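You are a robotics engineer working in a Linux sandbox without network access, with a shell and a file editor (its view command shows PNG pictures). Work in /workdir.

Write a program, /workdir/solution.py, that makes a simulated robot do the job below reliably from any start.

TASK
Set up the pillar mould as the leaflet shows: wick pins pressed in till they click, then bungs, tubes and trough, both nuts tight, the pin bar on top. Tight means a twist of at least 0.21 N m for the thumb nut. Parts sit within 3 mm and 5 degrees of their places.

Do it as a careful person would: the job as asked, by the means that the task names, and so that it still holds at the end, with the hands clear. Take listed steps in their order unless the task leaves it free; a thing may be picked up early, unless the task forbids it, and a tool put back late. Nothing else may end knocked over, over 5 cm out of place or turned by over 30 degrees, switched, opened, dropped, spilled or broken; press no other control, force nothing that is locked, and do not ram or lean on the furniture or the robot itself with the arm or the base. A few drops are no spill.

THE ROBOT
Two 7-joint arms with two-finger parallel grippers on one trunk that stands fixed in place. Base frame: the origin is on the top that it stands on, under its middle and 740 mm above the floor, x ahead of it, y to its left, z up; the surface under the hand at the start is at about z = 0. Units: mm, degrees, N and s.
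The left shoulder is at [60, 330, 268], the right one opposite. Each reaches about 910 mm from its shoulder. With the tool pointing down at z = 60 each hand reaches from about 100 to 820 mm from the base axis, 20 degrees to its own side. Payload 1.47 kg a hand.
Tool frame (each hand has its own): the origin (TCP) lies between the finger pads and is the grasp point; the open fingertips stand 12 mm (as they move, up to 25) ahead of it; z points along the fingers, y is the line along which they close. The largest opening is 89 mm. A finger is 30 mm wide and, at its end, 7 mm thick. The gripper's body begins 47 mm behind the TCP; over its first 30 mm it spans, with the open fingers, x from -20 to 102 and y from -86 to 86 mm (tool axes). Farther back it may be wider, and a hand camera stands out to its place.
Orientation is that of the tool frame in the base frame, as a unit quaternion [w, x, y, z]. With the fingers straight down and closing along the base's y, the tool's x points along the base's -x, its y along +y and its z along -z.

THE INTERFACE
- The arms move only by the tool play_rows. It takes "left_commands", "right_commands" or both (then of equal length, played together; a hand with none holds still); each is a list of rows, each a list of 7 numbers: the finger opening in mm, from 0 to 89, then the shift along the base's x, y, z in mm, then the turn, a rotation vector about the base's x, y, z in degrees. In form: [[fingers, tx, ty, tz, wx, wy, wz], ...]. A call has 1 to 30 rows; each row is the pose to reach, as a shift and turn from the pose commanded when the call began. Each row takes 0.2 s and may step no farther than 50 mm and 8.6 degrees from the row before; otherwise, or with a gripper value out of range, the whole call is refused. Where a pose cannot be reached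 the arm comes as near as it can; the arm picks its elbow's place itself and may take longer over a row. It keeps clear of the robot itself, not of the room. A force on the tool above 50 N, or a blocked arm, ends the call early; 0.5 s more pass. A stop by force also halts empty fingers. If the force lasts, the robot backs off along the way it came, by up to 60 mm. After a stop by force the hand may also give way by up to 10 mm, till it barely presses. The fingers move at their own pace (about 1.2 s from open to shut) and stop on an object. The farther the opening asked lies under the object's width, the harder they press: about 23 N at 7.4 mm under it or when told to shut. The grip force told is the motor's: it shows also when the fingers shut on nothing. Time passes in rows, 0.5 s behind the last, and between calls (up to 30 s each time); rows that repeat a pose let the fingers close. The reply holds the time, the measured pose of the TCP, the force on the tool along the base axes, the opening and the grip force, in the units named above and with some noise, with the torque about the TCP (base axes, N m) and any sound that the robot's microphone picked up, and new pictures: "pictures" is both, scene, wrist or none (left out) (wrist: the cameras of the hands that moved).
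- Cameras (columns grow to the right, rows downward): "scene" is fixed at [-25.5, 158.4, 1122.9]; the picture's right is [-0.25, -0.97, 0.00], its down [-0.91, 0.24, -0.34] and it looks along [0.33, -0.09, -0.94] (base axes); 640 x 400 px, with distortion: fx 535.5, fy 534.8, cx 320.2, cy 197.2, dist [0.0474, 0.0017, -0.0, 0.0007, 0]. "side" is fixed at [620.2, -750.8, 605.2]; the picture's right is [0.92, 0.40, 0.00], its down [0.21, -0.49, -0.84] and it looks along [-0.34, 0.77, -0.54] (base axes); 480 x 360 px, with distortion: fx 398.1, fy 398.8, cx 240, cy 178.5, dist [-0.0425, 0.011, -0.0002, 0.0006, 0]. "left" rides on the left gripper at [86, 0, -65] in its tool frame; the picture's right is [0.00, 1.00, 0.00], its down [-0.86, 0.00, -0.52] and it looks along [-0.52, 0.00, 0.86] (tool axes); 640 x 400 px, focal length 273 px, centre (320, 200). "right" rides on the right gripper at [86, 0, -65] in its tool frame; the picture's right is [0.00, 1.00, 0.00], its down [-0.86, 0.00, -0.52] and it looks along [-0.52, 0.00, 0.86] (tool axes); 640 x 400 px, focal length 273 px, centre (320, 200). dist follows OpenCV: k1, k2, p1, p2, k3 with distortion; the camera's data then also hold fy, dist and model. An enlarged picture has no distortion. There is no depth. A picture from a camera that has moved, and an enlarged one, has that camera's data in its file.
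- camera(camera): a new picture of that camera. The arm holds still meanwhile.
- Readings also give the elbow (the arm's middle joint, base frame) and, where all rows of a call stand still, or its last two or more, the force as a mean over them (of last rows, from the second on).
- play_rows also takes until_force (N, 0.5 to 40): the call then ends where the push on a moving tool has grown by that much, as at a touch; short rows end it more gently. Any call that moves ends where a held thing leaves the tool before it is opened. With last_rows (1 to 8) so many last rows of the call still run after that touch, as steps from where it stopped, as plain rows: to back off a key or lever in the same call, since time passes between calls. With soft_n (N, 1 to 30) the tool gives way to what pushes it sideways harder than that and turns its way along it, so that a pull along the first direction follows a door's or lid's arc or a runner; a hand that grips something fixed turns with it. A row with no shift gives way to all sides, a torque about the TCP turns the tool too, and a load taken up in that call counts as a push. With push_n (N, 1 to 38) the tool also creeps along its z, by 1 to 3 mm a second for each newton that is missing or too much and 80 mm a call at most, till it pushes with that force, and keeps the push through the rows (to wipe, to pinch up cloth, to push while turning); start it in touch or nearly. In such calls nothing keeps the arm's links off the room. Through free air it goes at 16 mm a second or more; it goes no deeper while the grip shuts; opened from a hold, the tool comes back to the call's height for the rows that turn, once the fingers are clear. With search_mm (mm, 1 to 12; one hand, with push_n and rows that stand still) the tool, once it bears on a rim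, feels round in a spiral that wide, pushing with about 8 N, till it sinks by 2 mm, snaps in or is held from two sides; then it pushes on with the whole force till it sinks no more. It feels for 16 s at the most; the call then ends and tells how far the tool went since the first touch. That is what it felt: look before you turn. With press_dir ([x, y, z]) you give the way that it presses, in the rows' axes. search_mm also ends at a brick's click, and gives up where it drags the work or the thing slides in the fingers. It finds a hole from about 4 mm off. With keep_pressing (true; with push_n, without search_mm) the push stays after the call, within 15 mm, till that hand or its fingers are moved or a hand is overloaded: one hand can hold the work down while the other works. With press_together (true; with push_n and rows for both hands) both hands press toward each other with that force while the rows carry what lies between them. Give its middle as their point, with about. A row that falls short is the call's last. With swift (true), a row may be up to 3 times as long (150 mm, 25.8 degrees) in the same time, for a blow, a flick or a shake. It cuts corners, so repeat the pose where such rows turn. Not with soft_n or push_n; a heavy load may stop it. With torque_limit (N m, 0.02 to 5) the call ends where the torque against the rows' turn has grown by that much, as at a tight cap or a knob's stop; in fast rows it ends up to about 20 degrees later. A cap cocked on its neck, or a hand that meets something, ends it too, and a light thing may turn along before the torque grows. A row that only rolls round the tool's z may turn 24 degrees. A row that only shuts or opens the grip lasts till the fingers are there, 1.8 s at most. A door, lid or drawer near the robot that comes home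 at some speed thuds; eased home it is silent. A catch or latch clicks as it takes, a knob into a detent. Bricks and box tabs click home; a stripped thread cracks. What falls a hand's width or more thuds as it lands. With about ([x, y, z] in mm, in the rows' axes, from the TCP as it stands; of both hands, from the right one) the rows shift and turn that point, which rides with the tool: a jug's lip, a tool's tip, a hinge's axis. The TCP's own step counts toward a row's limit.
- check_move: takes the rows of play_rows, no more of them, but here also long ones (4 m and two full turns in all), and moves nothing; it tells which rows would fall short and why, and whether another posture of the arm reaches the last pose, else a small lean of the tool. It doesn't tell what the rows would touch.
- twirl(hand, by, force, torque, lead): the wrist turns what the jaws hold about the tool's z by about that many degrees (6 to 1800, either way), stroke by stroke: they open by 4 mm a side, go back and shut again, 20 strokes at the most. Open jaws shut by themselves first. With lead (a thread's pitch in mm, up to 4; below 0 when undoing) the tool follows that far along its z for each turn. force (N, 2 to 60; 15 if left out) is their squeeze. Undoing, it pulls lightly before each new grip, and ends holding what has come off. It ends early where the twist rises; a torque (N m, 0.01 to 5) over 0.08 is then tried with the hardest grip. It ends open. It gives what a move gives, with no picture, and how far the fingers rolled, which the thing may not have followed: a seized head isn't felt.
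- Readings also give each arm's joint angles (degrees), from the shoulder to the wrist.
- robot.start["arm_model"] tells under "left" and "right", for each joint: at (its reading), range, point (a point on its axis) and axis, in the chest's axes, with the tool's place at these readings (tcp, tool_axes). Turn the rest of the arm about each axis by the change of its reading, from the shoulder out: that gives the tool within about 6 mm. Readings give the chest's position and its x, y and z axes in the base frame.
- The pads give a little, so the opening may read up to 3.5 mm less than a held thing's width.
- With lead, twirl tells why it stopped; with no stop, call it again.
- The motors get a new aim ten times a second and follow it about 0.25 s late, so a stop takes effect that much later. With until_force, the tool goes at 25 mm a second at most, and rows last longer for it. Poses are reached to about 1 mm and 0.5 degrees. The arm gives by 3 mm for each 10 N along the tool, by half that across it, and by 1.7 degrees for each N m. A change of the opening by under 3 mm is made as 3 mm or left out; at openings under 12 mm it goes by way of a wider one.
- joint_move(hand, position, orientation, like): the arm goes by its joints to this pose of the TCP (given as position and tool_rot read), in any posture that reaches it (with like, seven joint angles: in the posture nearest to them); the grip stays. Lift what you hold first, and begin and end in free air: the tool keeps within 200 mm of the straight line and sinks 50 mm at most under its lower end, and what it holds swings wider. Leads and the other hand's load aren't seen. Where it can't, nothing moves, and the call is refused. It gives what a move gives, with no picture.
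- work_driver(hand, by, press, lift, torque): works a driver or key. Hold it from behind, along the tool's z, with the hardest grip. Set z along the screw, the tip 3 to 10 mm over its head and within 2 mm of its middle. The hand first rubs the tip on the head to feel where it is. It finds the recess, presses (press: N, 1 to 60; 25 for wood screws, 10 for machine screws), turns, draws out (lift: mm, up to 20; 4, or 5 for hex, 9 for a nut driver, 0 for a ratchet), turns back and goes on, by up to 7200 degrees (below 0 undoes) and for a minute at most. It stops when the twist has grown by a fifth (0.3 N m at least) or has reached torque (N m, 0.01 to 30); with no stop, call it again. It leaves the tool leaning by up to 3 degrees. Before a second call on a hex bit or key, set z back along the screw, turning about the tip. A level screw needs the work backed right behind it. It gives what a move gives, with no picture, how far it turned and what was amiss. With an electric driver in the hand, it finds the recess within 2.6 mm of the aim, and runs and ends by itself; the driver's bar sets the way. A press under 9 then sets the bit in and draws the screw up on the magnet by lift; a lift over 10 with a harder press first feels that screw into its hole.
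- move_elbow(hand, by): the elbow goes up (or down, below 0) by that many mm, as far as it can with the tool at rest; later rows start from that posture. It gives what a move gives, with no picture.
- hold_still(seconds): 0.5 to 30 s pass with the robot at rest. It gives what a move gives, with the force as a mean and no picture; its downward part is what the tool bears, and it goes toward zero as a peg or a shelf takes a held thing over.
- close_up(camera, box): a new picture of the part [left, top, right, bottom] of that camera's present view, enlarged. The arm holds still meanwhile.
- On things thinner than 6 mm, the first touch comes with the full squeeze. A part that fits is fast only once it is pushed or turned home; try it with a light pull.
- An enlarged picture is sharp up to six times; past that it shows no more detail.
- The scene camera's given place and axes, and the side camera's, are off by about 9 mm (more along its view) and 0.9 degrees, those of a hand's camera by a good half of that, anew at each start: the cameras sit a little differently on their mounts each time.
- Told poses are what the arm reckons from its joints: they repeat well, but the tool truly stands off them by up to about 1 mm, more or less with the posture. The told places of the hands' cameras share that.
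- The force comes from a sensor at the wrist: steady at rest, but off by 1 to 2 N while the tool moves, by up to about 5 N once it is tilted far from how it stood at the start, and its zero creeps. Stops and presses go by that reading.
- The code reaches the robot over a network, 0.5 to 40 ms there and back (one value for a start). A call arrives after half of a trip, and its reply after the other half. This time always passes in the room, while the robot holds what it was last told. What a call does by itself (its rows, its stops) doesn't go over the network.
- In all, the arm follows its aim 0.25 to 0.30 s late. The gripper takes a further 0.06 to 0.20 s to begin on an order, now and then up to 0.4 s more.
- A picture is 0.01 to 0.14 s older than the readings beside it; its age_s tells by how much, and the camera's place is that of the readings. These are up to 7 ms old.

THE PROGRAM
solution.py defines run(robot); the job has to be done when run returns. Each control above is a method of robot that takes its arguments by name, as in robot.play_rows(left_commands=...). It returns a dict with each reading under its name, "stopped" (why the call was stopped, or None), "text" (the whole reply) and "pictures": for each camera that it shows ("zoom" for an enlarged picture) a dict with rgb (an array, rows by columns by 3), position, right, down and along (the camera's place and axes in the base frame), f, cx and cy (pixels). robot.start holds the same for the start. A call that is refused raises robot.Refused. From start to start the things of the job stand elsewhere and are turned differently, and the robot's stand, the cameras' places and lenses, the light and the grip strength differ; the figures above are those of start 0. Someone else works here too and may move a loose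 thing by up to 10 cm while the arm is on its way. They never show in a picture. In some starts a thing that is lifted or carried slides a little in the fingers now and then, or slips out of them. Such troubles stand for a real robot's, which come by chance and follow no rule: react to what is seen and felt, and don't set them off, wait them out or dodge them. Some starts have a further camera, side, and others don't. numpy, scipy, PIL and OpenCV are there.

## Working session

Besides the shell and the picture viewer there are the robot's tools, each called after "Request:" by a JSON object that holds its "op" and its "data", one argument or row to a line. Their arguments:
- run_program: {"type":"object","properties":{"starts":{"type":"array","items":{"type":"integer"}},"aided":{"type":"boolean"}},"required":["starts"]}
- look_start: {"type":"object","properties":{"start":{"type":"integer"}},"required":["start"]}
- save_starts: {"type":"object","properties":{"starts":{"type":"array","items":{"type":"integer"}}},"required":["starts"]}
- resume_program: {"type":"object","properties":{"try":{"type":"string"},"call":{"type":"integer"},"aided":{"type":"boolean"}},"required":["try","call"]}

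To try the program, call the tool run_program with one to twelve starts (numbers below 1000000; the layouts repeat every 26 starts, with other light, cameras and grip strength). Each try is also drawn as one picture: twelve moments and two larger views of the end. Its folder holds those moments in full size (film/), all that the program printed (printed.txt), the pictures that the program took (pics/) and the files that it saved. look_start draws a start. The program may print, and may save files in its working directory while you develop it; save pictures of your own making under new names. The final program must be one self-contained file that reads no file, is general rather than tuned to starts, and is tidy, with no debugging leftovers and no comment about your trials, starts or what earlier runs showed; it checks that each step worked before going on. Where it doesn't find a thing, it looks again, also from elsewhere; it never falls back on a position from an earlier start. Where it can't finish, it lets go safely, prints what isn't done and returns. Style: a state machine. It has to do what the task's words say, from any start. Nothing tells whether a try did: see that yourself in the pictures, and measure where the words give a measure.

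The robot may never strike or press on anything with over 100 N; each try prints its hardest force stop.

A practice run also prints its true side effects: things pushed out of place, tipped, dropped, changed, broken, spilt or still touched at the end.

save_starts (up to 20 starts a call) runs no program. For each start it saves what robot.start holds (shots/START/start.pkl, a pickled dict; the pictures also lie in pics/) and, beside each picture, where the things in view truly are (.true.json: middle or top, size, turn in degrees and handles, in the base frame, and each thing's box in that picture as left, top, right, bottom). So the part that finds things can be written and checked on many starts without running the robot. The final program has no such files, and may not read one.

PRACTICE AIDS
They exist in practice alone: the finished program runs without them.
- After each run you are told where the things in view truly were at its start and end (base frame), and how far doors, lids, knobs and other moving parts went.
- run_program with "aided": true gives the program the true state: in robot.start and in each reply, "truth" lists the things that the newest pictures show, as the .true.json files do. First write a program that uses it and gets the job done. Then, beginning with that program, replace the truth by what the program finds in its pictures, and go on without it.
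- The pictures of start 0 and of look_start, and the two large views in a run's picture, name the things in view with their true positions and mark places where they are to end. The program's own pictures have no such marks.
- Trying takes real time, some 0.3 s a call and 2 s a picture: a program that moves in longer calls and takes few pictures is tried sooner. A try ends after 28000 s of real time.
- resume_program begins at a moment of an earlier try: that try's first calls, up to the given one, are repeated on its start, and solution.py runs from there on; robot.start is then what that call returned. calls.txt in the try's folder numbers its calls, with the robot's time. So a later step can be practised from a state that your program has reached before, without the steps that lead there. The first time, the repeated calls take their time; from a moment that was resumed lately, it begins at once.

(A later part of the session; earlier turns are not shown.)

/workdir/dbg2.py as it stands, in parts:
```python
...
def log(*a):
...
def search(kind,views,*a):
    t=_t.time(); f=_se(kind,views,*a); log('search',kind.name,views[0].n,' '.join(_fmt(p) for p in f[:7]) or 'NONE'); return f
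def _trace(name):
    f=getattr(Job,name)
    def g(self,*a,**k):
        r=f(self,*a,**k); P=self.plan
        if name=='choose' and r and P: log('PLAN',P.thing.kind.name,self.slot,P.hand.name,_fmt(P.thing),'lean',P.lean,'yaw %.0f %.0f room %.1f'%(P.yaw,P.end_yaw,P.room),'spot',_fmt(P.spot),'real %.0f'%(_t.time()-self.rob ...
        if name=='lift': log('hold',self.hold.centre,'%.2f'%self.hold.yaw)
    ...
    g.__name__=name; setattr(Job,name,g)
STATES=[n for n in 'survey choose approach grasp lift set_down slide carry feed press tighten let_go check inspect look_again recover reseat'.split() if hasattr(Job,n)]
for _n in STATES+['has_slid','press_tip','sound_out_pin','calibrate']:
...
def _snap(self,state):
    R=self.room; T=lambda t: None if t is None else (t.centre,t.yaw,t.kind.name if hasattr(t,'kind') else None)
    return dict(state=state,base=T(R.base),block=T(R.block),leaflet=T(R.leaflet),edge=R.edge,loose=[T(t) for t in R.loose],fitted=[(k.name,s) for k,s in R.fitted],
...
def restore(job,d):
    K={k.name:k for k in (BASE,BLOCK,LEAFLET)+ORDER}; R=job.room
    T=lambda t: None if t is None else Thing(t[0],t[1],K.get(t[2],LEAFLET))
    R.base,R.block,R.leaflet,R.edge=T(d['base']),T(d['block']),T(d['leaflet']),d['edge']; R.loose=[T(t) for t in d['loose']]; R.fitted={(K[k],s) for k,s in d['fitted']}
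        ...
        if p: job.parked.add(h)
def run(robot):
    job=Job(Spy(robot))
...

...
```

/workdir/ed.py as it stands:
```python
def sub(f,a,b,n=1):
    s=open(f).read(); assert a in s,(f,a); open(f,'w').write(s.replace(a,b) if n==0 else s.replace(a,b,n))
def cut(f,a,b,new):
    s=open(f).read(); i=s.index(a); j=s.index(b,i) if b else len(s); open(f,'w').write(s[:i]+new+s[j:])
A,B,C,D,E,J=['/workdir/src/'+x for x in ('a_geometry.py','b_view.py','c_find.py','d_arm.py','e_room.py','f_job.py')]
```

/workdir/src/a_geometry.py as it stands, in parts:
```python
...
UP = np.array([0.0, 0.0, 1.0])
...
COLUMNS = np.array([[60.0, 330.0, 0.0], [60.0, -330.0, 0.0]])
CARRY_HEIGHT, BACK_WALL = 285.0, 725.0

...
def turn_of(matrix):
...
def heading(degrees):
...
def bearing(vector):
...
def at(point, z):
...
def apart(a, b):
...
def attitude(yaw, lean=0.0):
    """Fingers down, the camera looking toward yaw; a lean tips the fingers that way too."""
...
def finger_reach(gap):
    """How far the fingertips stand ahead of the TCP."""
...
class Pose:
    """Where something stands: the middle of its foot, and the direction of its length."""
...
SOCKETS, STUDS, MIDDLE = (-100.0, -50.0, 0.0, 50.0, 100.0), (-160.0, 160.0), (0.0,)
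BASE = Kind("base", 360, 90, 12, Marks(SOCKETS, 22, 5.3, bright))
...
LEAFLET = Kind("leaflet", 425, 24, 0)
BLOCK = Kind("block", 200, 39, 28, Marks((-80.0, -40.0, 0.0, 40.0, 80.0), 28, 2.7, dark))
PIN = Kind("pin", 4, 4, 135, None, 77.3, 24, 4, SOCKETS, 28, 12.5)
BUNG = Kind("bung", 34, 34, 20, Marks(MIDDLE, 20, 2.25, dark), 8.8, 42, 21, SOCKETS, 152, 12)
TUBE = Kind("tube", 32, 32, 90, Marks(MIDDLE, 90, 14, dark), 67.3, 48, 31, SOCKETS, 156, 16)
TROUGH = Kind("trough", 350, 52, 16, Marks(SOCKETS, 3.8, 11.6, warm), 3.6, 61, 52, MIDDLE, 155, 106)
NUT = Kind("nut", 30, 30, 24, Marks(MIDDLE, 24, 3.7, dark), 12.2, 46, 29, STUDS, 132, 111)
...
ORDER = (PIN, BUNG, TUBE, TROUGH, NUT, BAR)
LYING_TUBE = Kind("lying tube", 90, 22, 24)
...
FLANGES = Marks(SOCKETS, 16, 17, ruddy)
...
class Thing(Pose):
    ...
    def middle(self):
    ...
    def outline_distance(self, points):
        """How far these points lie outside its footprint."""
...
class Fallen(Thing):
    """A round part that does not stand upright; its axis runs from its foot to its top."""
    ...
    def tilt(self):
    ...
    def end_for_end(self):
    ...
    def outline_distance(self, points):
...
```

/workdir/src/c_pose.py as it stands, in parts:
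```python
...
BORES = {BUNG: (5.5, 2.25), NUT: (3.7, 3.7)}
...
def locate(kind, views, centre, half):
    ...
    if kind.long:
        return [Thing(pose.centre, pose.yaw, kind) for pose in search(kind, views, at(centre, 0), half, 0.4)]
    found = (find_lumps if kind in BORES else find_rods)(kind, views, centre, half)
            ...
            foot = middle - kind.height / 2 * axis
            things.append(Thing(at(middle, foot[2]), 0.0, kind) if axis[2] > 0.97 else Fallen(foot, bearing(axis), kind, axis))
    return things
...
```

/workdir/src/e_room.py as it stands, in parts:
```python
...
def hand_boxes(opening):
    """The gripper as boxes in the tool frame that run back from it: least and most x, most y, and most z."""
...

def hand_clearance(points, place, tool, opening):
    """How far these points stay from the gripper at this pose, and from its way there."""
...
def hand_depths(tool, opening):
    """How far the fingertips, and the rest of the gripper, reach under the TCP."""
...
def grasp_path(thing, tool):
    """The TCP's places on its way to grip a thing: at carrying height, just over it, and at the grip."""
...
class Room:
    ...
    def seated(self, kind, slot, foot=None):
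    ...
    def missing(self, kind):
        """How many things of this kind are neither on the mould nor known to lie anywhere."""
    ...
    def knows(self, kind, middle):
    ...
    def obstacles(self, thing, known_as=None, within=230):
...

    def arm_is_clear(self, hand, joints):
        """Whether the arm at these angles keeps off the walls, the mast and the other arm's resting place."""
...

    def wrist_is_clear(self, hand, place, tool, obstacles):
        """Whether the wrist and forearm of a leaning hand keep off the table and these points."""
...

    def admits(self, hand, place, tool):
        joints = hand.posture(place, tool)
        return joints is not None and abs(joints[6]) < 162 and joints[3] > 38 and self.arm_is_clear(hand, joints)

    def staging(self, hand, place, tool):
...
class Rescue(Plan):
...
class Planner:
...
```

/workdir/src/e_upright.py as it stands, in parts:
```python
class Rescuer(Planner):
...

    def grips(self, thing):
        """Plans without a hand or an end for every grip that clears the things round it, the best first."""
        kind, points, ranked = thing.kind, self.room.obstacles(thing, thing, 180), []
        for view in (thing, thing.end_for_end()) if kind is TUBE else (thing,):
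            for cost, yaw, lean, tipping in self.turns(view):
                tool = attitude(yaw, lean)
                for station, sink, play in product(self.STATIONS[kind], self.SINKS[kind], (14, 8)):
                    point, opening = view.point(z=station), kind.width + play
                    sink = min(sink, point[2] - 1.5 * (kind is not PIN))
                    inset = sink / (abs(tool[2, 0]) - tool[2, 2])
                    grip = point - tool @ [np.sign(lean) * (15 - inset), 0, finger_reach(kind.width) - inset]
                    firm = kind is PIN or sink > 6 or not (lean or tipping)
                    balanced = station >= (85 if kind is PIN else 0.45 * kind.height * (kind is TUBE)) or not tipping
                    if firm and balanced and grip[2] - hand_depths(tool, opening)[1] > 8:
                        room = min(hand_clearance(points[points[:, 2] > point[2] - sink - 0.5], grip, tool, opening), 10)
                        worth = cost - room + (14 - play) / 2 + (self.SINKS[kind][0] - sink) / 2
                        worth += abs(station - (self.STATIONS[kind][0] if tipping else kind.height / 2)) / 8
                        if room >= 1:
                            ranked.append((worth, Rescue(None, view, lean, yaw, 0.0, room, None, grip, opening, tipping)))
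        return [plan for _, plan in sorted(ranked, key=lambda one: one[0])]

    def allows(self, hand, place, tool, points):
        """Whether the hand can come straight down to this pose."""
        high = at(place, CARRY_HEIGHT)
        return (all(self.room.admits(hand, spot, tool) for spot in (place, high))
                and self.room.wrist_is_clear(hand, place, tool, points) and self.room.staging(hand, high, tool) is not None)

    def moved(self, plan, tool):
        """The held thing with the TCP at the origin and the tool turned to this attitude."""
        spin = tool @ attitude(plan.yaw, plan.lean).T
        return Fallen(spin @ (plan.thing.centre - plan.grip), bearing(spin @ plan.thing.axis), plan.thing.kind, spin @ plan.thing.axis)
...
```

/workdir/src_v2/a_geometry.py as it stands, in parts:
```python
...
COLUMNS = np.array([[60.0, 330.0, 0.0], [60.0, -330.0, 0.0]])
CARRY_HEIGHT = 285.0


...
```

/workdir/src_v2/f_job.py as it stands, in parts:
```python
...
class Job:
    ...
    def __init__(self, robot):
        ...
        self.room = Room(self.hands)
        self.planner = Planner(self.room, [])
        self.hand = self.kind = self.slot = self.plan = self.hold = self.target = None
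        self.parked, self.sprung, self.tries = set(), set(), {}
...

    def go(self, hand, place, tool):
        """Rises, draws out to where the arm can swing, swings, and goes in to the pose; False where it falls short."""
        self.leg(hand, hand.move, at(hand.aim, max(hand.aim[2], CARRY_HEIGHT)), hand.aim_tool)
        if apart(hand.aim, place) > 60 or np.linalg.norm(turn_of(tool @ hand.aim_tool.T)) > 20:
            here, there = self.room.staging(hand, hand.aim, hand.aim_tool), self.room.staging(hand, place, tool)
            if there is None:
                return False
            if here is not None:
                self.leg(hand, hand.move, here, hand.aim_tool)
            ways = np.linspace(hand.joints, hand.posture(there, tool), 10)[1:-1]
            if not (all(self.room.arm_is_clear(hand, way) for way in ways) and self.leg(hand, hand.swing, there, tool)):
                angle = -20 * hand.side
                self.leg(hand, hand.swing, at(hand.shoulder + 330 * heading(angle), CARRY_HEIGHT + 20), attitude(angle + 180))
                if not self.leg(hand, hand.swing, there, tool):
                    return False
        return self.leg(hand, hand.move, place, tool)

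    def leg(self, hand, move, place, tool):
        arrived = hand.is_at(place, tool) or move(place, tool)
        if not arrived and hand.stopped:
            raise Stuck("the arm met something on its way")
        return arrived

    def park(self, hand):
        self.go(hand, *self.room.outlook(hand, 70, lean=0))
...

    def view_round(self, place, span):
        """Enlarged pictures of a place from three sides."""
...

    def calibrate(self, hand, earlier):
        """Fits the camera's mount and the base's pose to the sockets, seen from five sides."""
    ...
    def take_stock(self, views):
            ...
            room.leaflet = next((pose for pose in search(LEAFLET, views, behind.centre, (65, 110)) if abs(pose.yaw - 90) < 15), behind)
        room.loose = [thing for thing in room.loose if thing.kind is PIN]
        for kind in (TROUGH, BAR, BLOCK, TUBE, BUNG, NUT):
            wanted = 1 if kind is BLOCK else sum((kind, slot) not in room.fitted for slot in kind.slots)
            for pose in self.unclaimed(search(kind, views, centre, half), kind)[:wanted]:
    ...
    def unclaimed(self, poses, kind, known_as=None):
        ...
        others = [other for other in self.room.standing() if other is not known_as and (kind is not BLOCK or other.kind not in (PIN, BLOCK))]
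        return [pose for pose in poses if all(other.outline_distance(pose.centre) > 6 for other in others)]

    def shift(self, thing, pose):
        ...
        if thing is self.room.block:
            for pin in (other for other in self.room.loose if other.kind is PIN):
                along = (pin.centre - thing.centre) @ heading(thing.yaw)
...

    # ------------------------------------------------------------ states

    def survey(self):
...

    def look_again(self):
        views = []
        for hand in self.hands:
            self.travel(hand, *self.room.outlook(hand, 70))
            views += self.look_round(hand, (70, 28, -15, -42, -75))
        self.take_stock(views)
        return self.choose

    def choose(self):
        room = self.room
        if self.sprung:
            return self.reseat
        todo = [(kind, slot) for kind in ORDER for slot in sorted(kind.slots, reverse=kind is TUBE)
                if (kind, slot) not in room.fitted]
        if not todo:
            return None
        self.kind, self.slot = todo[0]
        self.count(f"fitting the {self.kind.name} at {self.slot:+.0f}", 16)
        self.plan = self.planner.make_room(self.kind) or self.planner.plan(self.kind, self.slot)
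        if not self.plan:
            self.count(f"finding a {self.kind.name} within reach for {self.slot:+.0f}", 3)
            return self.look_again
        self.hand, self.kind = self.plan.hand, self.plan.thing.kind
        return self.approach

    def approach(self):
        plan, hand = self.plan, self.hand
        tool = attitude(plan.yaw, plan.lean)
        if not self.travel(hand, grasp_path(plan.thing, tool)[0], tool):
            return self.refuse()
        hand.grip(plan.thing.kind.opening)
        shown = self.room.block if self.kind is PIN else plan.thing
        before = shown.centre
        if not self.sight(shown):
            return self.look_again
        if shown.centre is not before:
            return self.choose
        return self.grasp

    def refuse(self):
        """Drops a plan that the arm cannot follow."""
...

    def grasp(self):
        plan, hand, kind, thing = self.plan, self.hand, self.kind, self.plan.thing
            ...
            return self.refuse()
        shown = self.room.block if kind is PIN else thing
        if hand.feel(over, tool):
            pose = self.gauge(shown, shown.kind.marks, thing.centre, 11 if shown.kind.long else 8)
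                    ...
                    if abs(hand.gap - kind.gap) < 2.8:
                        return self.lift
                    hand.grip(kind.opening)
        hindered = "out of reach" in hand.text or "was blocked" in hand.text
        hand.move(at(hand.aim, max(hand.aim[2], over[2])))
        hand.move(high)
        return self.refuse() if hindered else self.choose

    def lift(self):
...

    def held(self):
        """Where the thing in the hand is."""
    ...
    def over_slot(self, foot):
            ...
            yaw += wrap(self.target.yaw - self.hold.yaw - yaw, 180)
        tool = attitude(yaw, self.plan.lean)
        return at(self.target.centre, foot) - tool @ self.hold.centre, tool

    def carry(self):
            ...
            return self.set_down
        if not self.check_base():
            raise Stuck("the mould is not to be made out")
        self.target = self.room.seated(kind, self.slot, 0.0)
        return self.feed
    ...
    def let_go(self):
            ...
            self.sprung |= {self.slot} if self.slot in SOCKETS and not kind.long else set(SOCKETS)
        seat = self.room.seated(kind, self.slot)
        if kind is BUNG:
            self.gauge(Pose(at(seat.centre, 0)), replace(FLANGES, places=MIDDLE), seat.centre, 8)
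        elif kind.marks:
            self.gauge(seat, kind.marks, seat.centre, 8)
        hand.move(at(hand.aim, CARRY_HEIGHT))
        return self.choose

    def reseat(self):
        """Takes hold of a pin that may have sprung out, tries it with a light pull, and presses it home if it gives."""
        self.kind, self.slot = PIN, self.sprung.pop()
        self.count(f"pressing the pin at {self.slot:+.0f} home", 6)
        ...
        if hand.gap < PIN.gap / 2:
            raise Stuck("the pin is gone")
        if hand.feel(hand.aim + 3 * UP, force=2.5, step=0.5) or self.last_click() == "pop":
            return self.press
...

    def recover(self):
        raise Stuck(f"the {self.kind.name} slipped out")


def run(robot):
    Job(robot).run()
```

View /workdir/m.png

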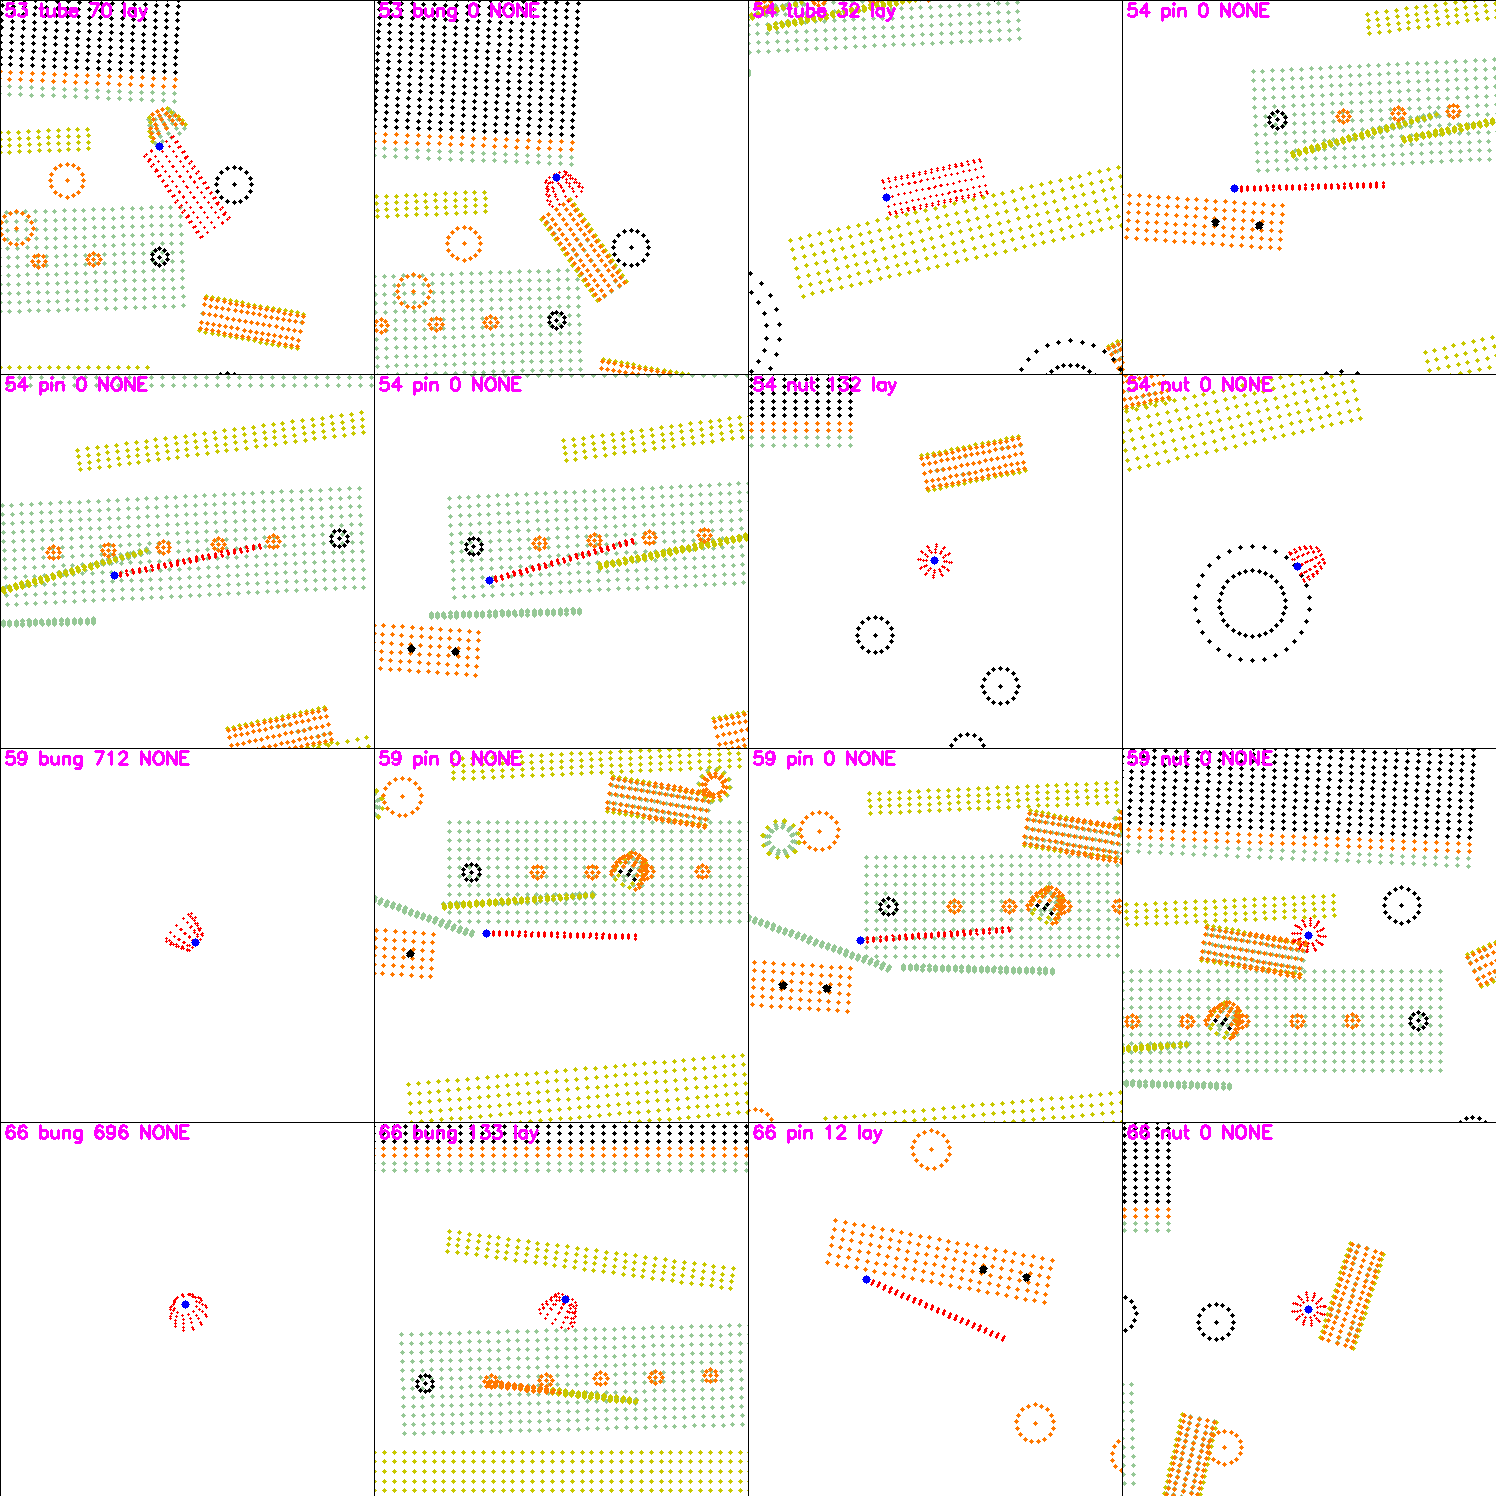

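```bash
cd /workdir && python3 - <<'F'
from ed import *
P='/workdir/src/c_pose.py'; U='/workdir/src/e_upright.py'
cut(E,'    def arm_is_clear(','    def wrist_is_clear','''    def arm_is_clear(self, hand, joints, spare=12):
        """Whether the arm at these angles keeps off the walls, the mast and the other arm's resting place."""
        points, axes, tcp, tool = hand.chain.forward(joints)
        housings = np.vstack([points[[3, 5]] + 85 * np.abs(axes[[3, 5]]), tcp - 290 * tool[:, 2]]) + 50
        extremes = np.vstack([housings, tcp + HAND_CORNERS @ tool.T])[:, :2]
        line = np.vstack([np.linspace(points[3], points[5], 5), points[6], tcp - 70 * tool[:, 2]])
        other = COLUMNS[(1 + hand.side) // 2]
        return ((extremes + spare < [BACK_WALL, self.edge + WALL_GAP]).all()
                and np.hypot(line[:, 0], line[:, 1]).min() > 105 and np.hypot(*(line - other)[:, :2].T).min() > 245)

''')
sub(E,'''    def admits(self, hand, place, tool):''','''    def admits(self, hand, place, tool, spare=12):''')
sub(E,'''joints[3] > 38 and self.arm_is_clear(hand, joints)''','''joints[3] > 38 and self.arm_is_clear(hand, joints, spare)''')
sub(E,'''def hand_clearance(''','''HAND_CORNERS = np.array([(x, y, front) for low_x, high_x, half_y, front in (*hand_boxes(70).T, (75, 108, 22, -120))
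                         for x in (low_x, high_x) for y in (-half_y, half_y)])


def hand_clearance(''')
sub(A,'CARRY_HEIGHT, BACK_WALL = 285.0, 725.0','CARRY_HEIGHT = 285.0\nBACK_WALL, WALL_GAP = 725.0, 22.0    # the wall ahead, and the gap between the table\'s left edge and the wall there')
cut(U,'    def grips(','    def moved(','''    def grips(self, thing):
        """Plans without a hand or an end for every grip that clears the things round it, the best first."""
        kind, points, ranked = thing.kind, self.room.obstacles(thing, thing, 180), []
        slides = (0, -7, 7) if kind in BORES else (0,)
        for side in (thing, thing.end_for_end()) if kind is TUBE else (thing,):
            for cost, yaw, lean, tipping in self.turns(side):
                tool = attitude(yaw, lean)
                for station, sink, play, slide in product(self.STATIONS[kind], self.SINKS[kind], (14, 8), slides):
                    point, opening = side.point(z=station), kind.width + play
                    sink = min(sink, point[2] - 1.5 * (kind is not PIN))
                    inset = sink / (abs(tool[2, 0]) - tool[2, 2])
                    pad = np.array([np.sign(lean) * (15 - inset), 0, -inset]) + slide * heading(yaw) @ tool
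                    grip = point - tool @ (pad + [0, 0, finger_reach(kind.width)])
                    firm = kind is PIN or abs(pad[0]) < 12.5 and pad[2] < -3 or not (lean or tipping)
                    balanced = station >= {PIN: 85, TUBE: 40}.get(kind, 0) or not tipping
                    if firm and balanced and grip[2] - hand_depths(tool, opening)[1] > 8:
                        room = min(hand_clearance(points[points[:, 2] > point[2] - sink - 0.5], grip, tool, opening), 10)
                        worth = cost - room + (14 - play + self.SINKS[kind][0] - sink + abs(slide)) / 2
                        worth += abs(station - (self.STATIONS[kind][0] if tipping else kind.height / 2)) / 8
                        if room >= 0.5 and (grip + HAND_CORNERS @ tool.T)[:, 1].max() < self.room.edge + WALL_GAP - 2:
                            ranked.append((worth, Rescue(None, side, lean, yaw, 0.0, room, None, grip, opening, tipping)))
        return [plan for _, plan in sorted(ranked, key=lambda one: one[0])]

    def allows(self, hand, place, tool, points):
        """Whether the hand can come straight down to this pose."""
        high = at(place, CARRY_HEIGHT)
        return (all(self.room.admits(hand, spot, tool, 2) for spot in (place, high))
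                and self.room.wrist_is_clear(hand, place, tool, points) and self.room.staging(hand, high, tool) is not None)

''')
sub(P,'''search(kind, views, at(centre, 0), half, 0.4)]''','''search(kind, views, at(centre, z), half, 0.4)]''')
sub(P,'''for pose in search(kind, views, at(centre, z)''','''for z in (0, kind.seat) for pose in search(kind, views, at(centre, z)''')
sub(P,'''            things.append(Thing(at(middle, foot[2]), 0.0, kind) if axis[2] > 0.97 else Fallen(foot, bearing(axis), kind, axis))''',
'''            level = next((z for z in (0, BASE.height, BLOCK.height) if abs(foot[2] - z) < 2.5), foot[2])
            things.append(Thing(at(middle, level), 0.0, kind) if axis[2] > 0.97 else Fallen(foot, bearing(axis), kind, axis))''')
# ---- job
sub(J,'self.planner = Planner(self.room, [])','self.planner = Rescuer(self.room, [])')
sub(J,'self.hold = self.target = None','self.hold = self.target = self.lost = None')
cut(J,'    def go(','    def park(','''    def go(self, hand, place, tool):
        """Rises, draws out to where the arm can swing, swings, and goes in to the pose; False where it falls short."""
        self.leg(hand, hand.move, at(hand.aim, max(hand.aim[2], CARRY_HEIGHT)), hand.aim_tool)
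        if apart(hand.aim, place) > 60 or np.linalg.norm(turn_of(tool @ hand.aim_tool.T)) > 20:
            here, there = self.room.staging(hand, hand.aim, hand.aim_tool), self.room.staging(hand, place, tool)
            if there is None:
                return False
            if here is not None:
                self.leg(hand, hand.move, here, hand.aim_tool)
            ways = np.linspace(hand.joints, hand.posture(there, tool), 10)[1:-1]
            if not (all(self.room.arm_is_clear(hand, way) for way in ways) and self.leg(hand, hand.swing, there, tool)):
                angle = -20 * hand.side
                self.leg(hand, hand.swing, at(hand.shoulder + 330 * heading(angle), CARRY_HEIGHT + 20), attitude(angle + 180))
                if not self.leg(hand, hand.swing, there, tool):
                    return False
        return self.leg(hand, hand.move, place, tool)

    def leg(self, hand, move, place, tool):
        arrived = hand.is_at(place, tool) or move(place, tool)
        if not arrived and hand.stopped:
            self.count("keeping the arms clear", 2)
        return arrived

''')
cut(J,'    def view_round(','    def calibrate','''    def overview(self):
        """Pictures of the whole table."""
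        views = []
        for hand in self.hands:
            self.travel(hand, *self.room.outlook(hand, 70))
            views += self.look_round(hand, (70, 28, -15, -42, -75))
        return views

    def view_round(self, place, span):
        """Enlarged pictures of a place from three sides."""
        hand, poses = self.planner.vantages(place)
        return [hand.look(place, span) for pose in poses if self.travel(hand, *pose)]

''')
sub(J,'room.loose = [thing for thing in room.loose if thing.kind is PIN]','room.loose = [thing for thing in room.loose if thing.kind is PIN or isinstance(thing, Fallen) or thing.centre[2]]')
sub(J,'wanted = 1 if kind is BLOCK else sum((kind, slot) not in room.fitted for slot in kind.slots)','wanted = 1 if kind is BLOCK else room.missing(kind)')
sub(J,'''if all(other.outline_distance(pose.centre) > 6 for other in others)]''','''
                if all(other.outline_distance(pose.centre) > 6 or other.point(z=other.kind.height)[2] < pose.centre[2] + 6 for other in others)]''')
sub(J,'[pose for pose in poses \n','[pose for pose in poses\n')
sub(J,'for pin in (other for other in self.room.loose if other.kind is PIN):','for pin in (other for other in self.room.loose if other.kind is PIN and not isinstance(other, Fallen)):')
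sub(J,'''    # ------------------------------------------------------------ states
''','''    def leads(self, kind, place):
        """Places to look for a lost thing: where it was, where the whole table shows its like, and ever farther round."""
        yield place
        centre, half = np.array([300.0, self.room.edge - 615, 0.0]), (380, 640)
        poses = []
        if kind is not PIN:
            views = self.overview()
            for like in (kind, LYING_TUBE) if kind is TUBE else (kind,):
                poses += search(like, views, centre, half, 0.25)[:len(kind.slots) + 3]
        yield from sorted((pose.centre for pose in poses if not self.room.knows(kind, pose.centre)), key=lambda lead: apart(lead, place))
        for radius, count in ((190, 6), (380, 10)):
            for lead in place + radius * heading(np.arange(count) * 360 / count):
                if (np.abs(lead - centre)[:2] < half).all():
                    yield lead

    def examine(self, kind, place):
        """The thing of this kind round the place that is not yet accounted for, as two rounds of pictures show it, or None."""
        for half in (130, 45):
            views = self.view_round(at(place, 12), 0.6 * half + 0.4 * max(kind.length, kind.height) + 20)
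            things = [thing for thing in locate(kind, views, place, half) if not self.room.knows(kind, thing.middle())]
            if not things:
                return None
            place = things[0].middle()
        return things[0]

    def lose(self, kind, place):
        self.lost = kind, at(place, 0)
        return self.hunt

    def doubt(self, thing):
        """Forgets a thing that is not as it was taken to be, and sets out to find it again."""
        self.room.loose.remove(thing)
        return self.lose(thing.kind, thing.middle())

    # ------------------------------------------------------------ states
''')
cut(J,'    def look_again(self):','    def grasp(self):','''    def look_again(self):
        self.take_stock(self.overview())
        return self.lose(self.kind, self.room.base.centre) if self.room.missing(self.kind) else self.choose

    def hunt(self):
        """Finds a lost thing, and notes how it lies or that it has dropped into its place."""
        room, (kind, place) = self.room, self.lost
        thing = next(filter(None, (self.examine(kind, lead) for lead in self.leads(kind, place))), None)
        if thing:
            slot = min(kind.slots, key=lambda slot: apart(thing.middle(), room.base.point(slot)))
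            miss = thing.middle() - room.seated(kind, slot).middle()
            if kind not in (PIN, NUT) and not isinstance(thing, Fallen) and np.hypot(*miss[:2]) < 5 and (abs(miss[2]) < 3 or kind is BUNG):
                room.fitted.add((kind, slot))
            else:
                room.loose.append(thing)
        return self.choose

    def choose(self):
        room, planner = self.room, self.planner
        if self.sprung:
            return self.reseat
        todo = [(kind, slot) for kind in ORDER for slot in sorted(kind.slots, reverse=kind is TUBE)
                if (kind, slot) not in room.fitted]
        if not todo:
            return None
        self.kind, self.slot = todo[0]
        self.count(f"fitting the {self.kind.name} at {self.slot:+.0f}", 24)
        rescues = (planner.rescue(thing, self.slot) for thing in room.loose if isinstance(thing, Fallen))
        self.plan = next(filter(None, rescues), None) or planner.make_room(self.kind) or planner.plan(self.kind, self.slot)
        if not self.plan:
            self.count(f"finding a {self.kind.name} within reach for {self.slot:+.0f}", 2)
            return self.look_again
        self.hand, self.kind = self.plan.hand, self.plan.thing.kind
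        return self.take_up if isinstance(self.plan, Rescue) else self.approach

    def approach(self):
        plan, hand = self.plan, self.hand
        tool = attitude(plan.yaw, plan.lean)
        if not self.travel(hand, grasp_path(plan.thing, tool)[0], tool):
            return self.refuse()
        hand.grip(plan.thing.kind.opening)
        shown = self.room.block if self.kind is PIN else plan.thing
        before = shown.centre
        if not self.sight(shown):
            return self.look_again if self.kind is PIN else self.doubt(shown)
        if shown.centre is not before:
            return self.choose
        return self.grasp

    def refuse(self):
        """Drops a plan that the arm cannot follow."""
        self.planner.refused.append((self.hand, self.plan.lean, self.plan.thing.middle(), self.plan.yaw))
        return self.choose

''')
sub(J,'''        shown = self.room.block if kind is PIN else thing
        if hand.feel(over, tool):''','''        shown, empty = self.room.block if kind is PIN else thing, False
        if hand.feel(over, tool):''')
sub(J,'''                        return self.lift
''','''                        return self.lift
                    empty = True
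''')
sub(J,'''        return self.refuse() if hindered else self.choose
''','''        if hindered:
            return self.refuse()
        return self.doubt(thing) if empty or kind is not PIN else self.choose
''')
sub(J,'''    def held(self):''','''    def take_up(self):
        """Grips a fallen thing where it lies, and lifts it."""
        plan, hand, thing = self.plan, self.hand, self.plan.thing
        tool, high = attitude(plan.yaw, plan.lean), at(plan.grip, CARRY_HEIGHT)
        if not (self.travel(hand, high, tool) and hand.reaches([plan.grip], tool)):
            return self.refuse()
        hand.grip(plan.opening)
        known = min((other for other in self.room.loose if other.kind is thing.kind), key=lambda other: apart(other.middle(), thing.middle()))
        if hand.feel(plan.grip + 35 * UP, tool):
            if thing.kind is PIN:
                self.ends = [hand.look(thing.point(z=z), 14) for z in (0, 135)]  # DEBUG
            hand.feel(plan.grip, tool, 3, 2)
        if hand.place[2] < plan.grip[2] + 2.5:
            hand.grip(max(thing.kind.gap - 14, 0))
            if hand.gap > hand.opening + 2.5:
                self.hold = Pose(hand.tool.T @ (thing.centre - hand.place) * [1, 0, 1])
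                self.room.loose.remove(known)
                hand.loaded = True
                hand.move(hand.aim + 30 * UP, step=10)
                hand.move(high)
                return self.stand if plan.spot else self.carry
            hand.grip(plan.opening)
        hand.move(at(hand.aim, CARRY_HEIGHT))
        self.refuse()
        return self.doubt(known)

    def stand(self):
        """Lowers the thing that was taken up till it meets the table, lets it settle, and goes to see how it stands."""
        plan, hand = self.plan, self.hand
        tool = attitude(plan.end_yaw, plan.end_lean)
        self.travel(hand, at(plan.drop, CARRY_HEIGHT), tool)
        if hand.feel(at(hand.aim, plan.drop[2] + 25)):
            hand.feel(at(hand.aim, plan.drop[2] - 8), force=2.5, step=2)
        hand.grip(plan.opening + 6)
        hand.move(hand.aim + 40 * UP, step=10)
        hand.move(at(hand.aim, CARRY_HEIGHT))
        return self.lose(self.kind, plan.spot.centre)

    def held(self):''')
sub(J,'tool = attitude(yaw, self.plan.lean)\n        return at(self.target','tool = attitude(yaw, self.plan.end_lean)\n        return at(self.target')
sub(J,'''        if not self.check_base():
            raise Stuck("the mould is not to be made out")
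''','''        self.check_base()
''')
cut(J,'''        seat = self.room.seated(kind, self.slot)
        if kind is BUNG''','    def reseat','''        seat = self.room.seated(kind, self.slot)
        marks = replace(FLANGES, places=MIDDLE, z=FLANGES.z - BUNG.seat) if kind is BUNG else kind.marks
        marks = replace(marks, shade=dark) if kind is TROUGH else marks
        seen = seat if kind is PIN else self.gauge(seat, marks, seat.centre, 8)
        hand.move(at(hand.aim, CARRY_HEIGHT))
        if seen and apart(seen.centre, seat.centre) < 4 or kind is NUT:
            return self.choose
        self.room.fitted.remove((kind, self.slot))
        return self.lose(kind, seat.centre)

''')
sub(J,'''            raise Stuck("the pin is gone")
''','''            self.room.fitted.remove((PIN, self.slot))
            hand.grip(PIN.opening)
            return self.lose(PIN, pin.centre)
''')
cut(J,'    def recover(self):','def run(robot)','''    def recover(self):
        """After a slip: checks whether the thing has dropped into its place or back into its hole, or else looks for it."""
        hand, kind, origin, place = self.hand, self.kind, self.plan.thing, self.held().centre
        print(f"The {kind.name} slipped out of the fingers.")
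        hand.grip(kind.opening)
        if kind is not NUT and not self.plan.spot and apart(place, self.room.base.point(self.slot)) < 10:
            self.sounds.append("pop" if kind is PIN else "")
            return self.let_go
        hand.move(at(hand.aim, CARRY_HEIGHT))
        if kind is PIN and not isinstance(origin, Fallen) and apart(place, origin.centre) < 10:
            self.room.loose.append(origin)
            return self.choose
        return self.lose(kind, place)


''')
# harness
sub('dbg2.py',"look_again recover reseat'","look_again recover reseat hunt take_up stand rake'")
sub('dbg2.py',"t.kind.name if hasattr(t,'kind') else None)","t.kind.name if hasattr(t,'kind') else None,getattr(t,'axis',None))")
sub('dbg2.py',"None if t is None else Thing(t[0],t[1],K.get(t[2],LEAFLET))","None if t is None else Fallen(t[0],t[1],K[t[2]],t[3]) if len(t)>3 and t[3] is not None else Thing(t[0],t[1],K.get(t[2],LEAFLET))")
sub('dbg2.py',"'real %.0f'%(_t.time()-self.robot.t0))","'real %.0f'%(_t.time()-self.robot.t0),type(P).__name__,'end %.0f'%P.end_lean)")
sub('dbg2.py',"def _trace(name):","""_lo=locate
def locate(kind,views,centre,half):
    f=_lo(kind,views,centre,half); log('NOTE' if half<100 or not f else '','locate',kind.name,[v.n for v in views],' '.join('%.0f,%.0f,%.0f/%.0f'%(*t.middle(),t.tilt() if isinstance(t,Fallen) else 0) for t in f[:3]) or 'NONE'); return f
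def _trace(name):""")
F
./build.sh; rm fallen.pkl; timeout 570 python3 t28.py | grep -v '\[(arr'; cat until.txt; grep -c . runs/038_*/spy.txt; grep -h -B3 'let_go ->' runs/038_start3*/spy.txt | grep marks | awk '{print $4, ($5=="NONE")}' | sort | uniq -c
```

```text
53 pin []
54 pin []
64 pin []
66 pin []
53 tube [ 406. -311.   19.] tilt 90 yaw 34: right lean 0->0 yaw 394->167 room 4.6 open 46 low 7.1 spot [ 467. -422.] 0.5s
53 bung [ 463. -290.   14.] tilt 106 yaw 27: None 0.7s
53 tube [ 283. -370.   18.] tilt 89 yaw 79: right lean 35->-56 yaw 439->228 room 10.0 open 46 low 5.3 spot [ 302. -427.] 0.4s
53 bung [366. 147.  13.] tilt 110 yaw 169: right lean 35->-63 yaw 349->242 room 2.0 open 48 low 3.5 spot [ 511. -396.] 3.0s
54 tube [ 493. -160.   17.] tilt 89 yaw 101: right lean 35->-54 yaw 281->235 room 10.0 open 46 low 4.5 spot [ 517. -164.] 0.3s
54 tube [191. 125.  16.] tilt 90 yaw 102: right lean 0->0 yaw 462->247 room 10.0 open 46 low 19.6 spot [248. 123.] 0.5s
54 bung [371. 560.  15.] tilt 105 yaw 6: left lean 35->-58 yaw 186->287 room 7.7 open 48 low 4.6 spot [390. 581.] 0.5s
54 pin [350. 208.  14.] tilt 91 yaw 101: None 0.1s
54 pin [342. 309.  14.] tilt 91 yaw 106: None 0.1s
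54 nut [ 405. -126.   12.] tilt 180 yaw 56: right lean 35->-50 yaw 80->273 room 10.0 open 44 low 2.1 spot [ 384. -196.] 0.8s
54 nut [ 39. -51.  14.] tilt 93 yaw 116: None 0.5s
59 tube [ 267. -451.   18.] tilt 89 yaw 32: right lean -45->46 yaw 212->143 room 10.0 open 46 low 4.7 spot [ 262. -483.] 0.4s
59 bung [339. 532.  12.] tilt 80 yaw -132: None 0.2s
59 tube [ 399. -118.   20.] tilt 94 yaw 80: right lean 35->-51 yaw 440->209 room 2.9 open 46 low 14.2 spot [ 531. -382.] 1.6s
59 bung [397. 150.   9.] tilt 179 yaw 79: left lean -55->30 yaw 100->164 room 9.0 open 48 low 8.4 spot [455. 217.] 1.8s
59 tube [ 400. -360.   16.] tilt 91 yaw 115: right lean 35->-54 yaw 475->242 room 10.0 open 46 low 4.2 spot [ 441. -383.] 0.5s
59 pin [302. 114.   3.] tilt 91 yaw 70: left lean 25->-66 yaw 250->55 room 7.8 open 18 low -0.9 spot None 0.2s
59 pin [278. -29.   2.] tilt 90 yaw 89: None 0.1s
59 pin [310.  10.  12.] tilt 90 yaw 94: None 0.1s
59 nut [339. -93.  24.] tilt 69 yaw 150: right lean -45->24 yaw 150->174 room 2.3 open 44 low 18.3 spot [ 531. -382.] 1.7s
59 nut [ 414. -169.   13.] tilt 179 yaw 113: None 1.2s
64 tube [277. -87.  32.] tilt 93 yaw 35: right lean 35->-52 yaw 395->148 room 10.0 open 46 low 20.8 spot [ 427. -309.] 1.5s
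64 tube [ 362. -180.   30.] tilt 89 yaw 125: right lean -55->36 yaw 305->148 room 10.0 open 46 low 21.4 spot [ 427. -309.] 0.8s
64 pin [350. 180.  13.] tilt 99 yaw 100: left lean 25->-74 yaw 280->55 room 5.8 open 18 low 7.0 spot None 0.1s
64 pin [313. 243.   2.] tilt 91 yaw 78: left lean 25->-66 yaw 258->150 room 7.6 open 18 low -0.9 spot None 0.1s
66 tube [ 302. -162.   16.] tilt 91 yaw 167: right lean 35->-56 yaw 347->280 room 10.0 open 46 low 3.5 spot [ 319. -181.] 0.4s
66 bung [518. 733.  12.] tilt 156 yaw 17: None 0.3s
66 bung [390. 106.  14.] tilt 111 yaw -29: left lean 25->-58 yaw 151->253 room 2.4 open 48 low 9.5 spot [469. 348.] 2.4s
66 tube [ 457. -310.   16.] tilt 89 yaw -18: right lean 35->-54 yaw 162->209 room 8.4 open 46 low 4.4 spot [ 489. -376.] 0.3s
66 pin [298. 463.   2.] tilt 90 yaw 67: left lean -15->-15 yaw 67->81 room 1.3 open 18 low -0.8 spot [240. 517.] 0.3s
66 pin [315. 104.  18.] tilt 85 yaw 83: left lean -30->-30 yaw 83->69 room 5.0 open 18 low 14.8 spot [425. 322.] 1.7s
66 nut [ 445. -271.   11.] tilt 180 yaw 100: right lean 15->15 yaw 80->-79 room 7.2 open 44 low 2.6 spot [ 306. -281.] 19.0s
def until(job,cond,state=None):
    state=state or job.choose
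    while state and not (state==job.choose and cond()):
        try: state=state()
        except Slipped: state=job.recover
runs/038_start28/spy.txt:814
runs/038_start30/spy.txt:1089
runs/038_start32/spy.txt:1136
runs/038_start37/spy.txt:796
runs/038_start39/spy.txt:127
runs/038_start41/spy.txt:880
runs/038_start47/spy.txt:2375
runs/038_start51/spy.txt:1101
      1 r11.6 0
     10 r14 0
     14 r17 0
      1 r3.4 0
      1 r3.7 0
```

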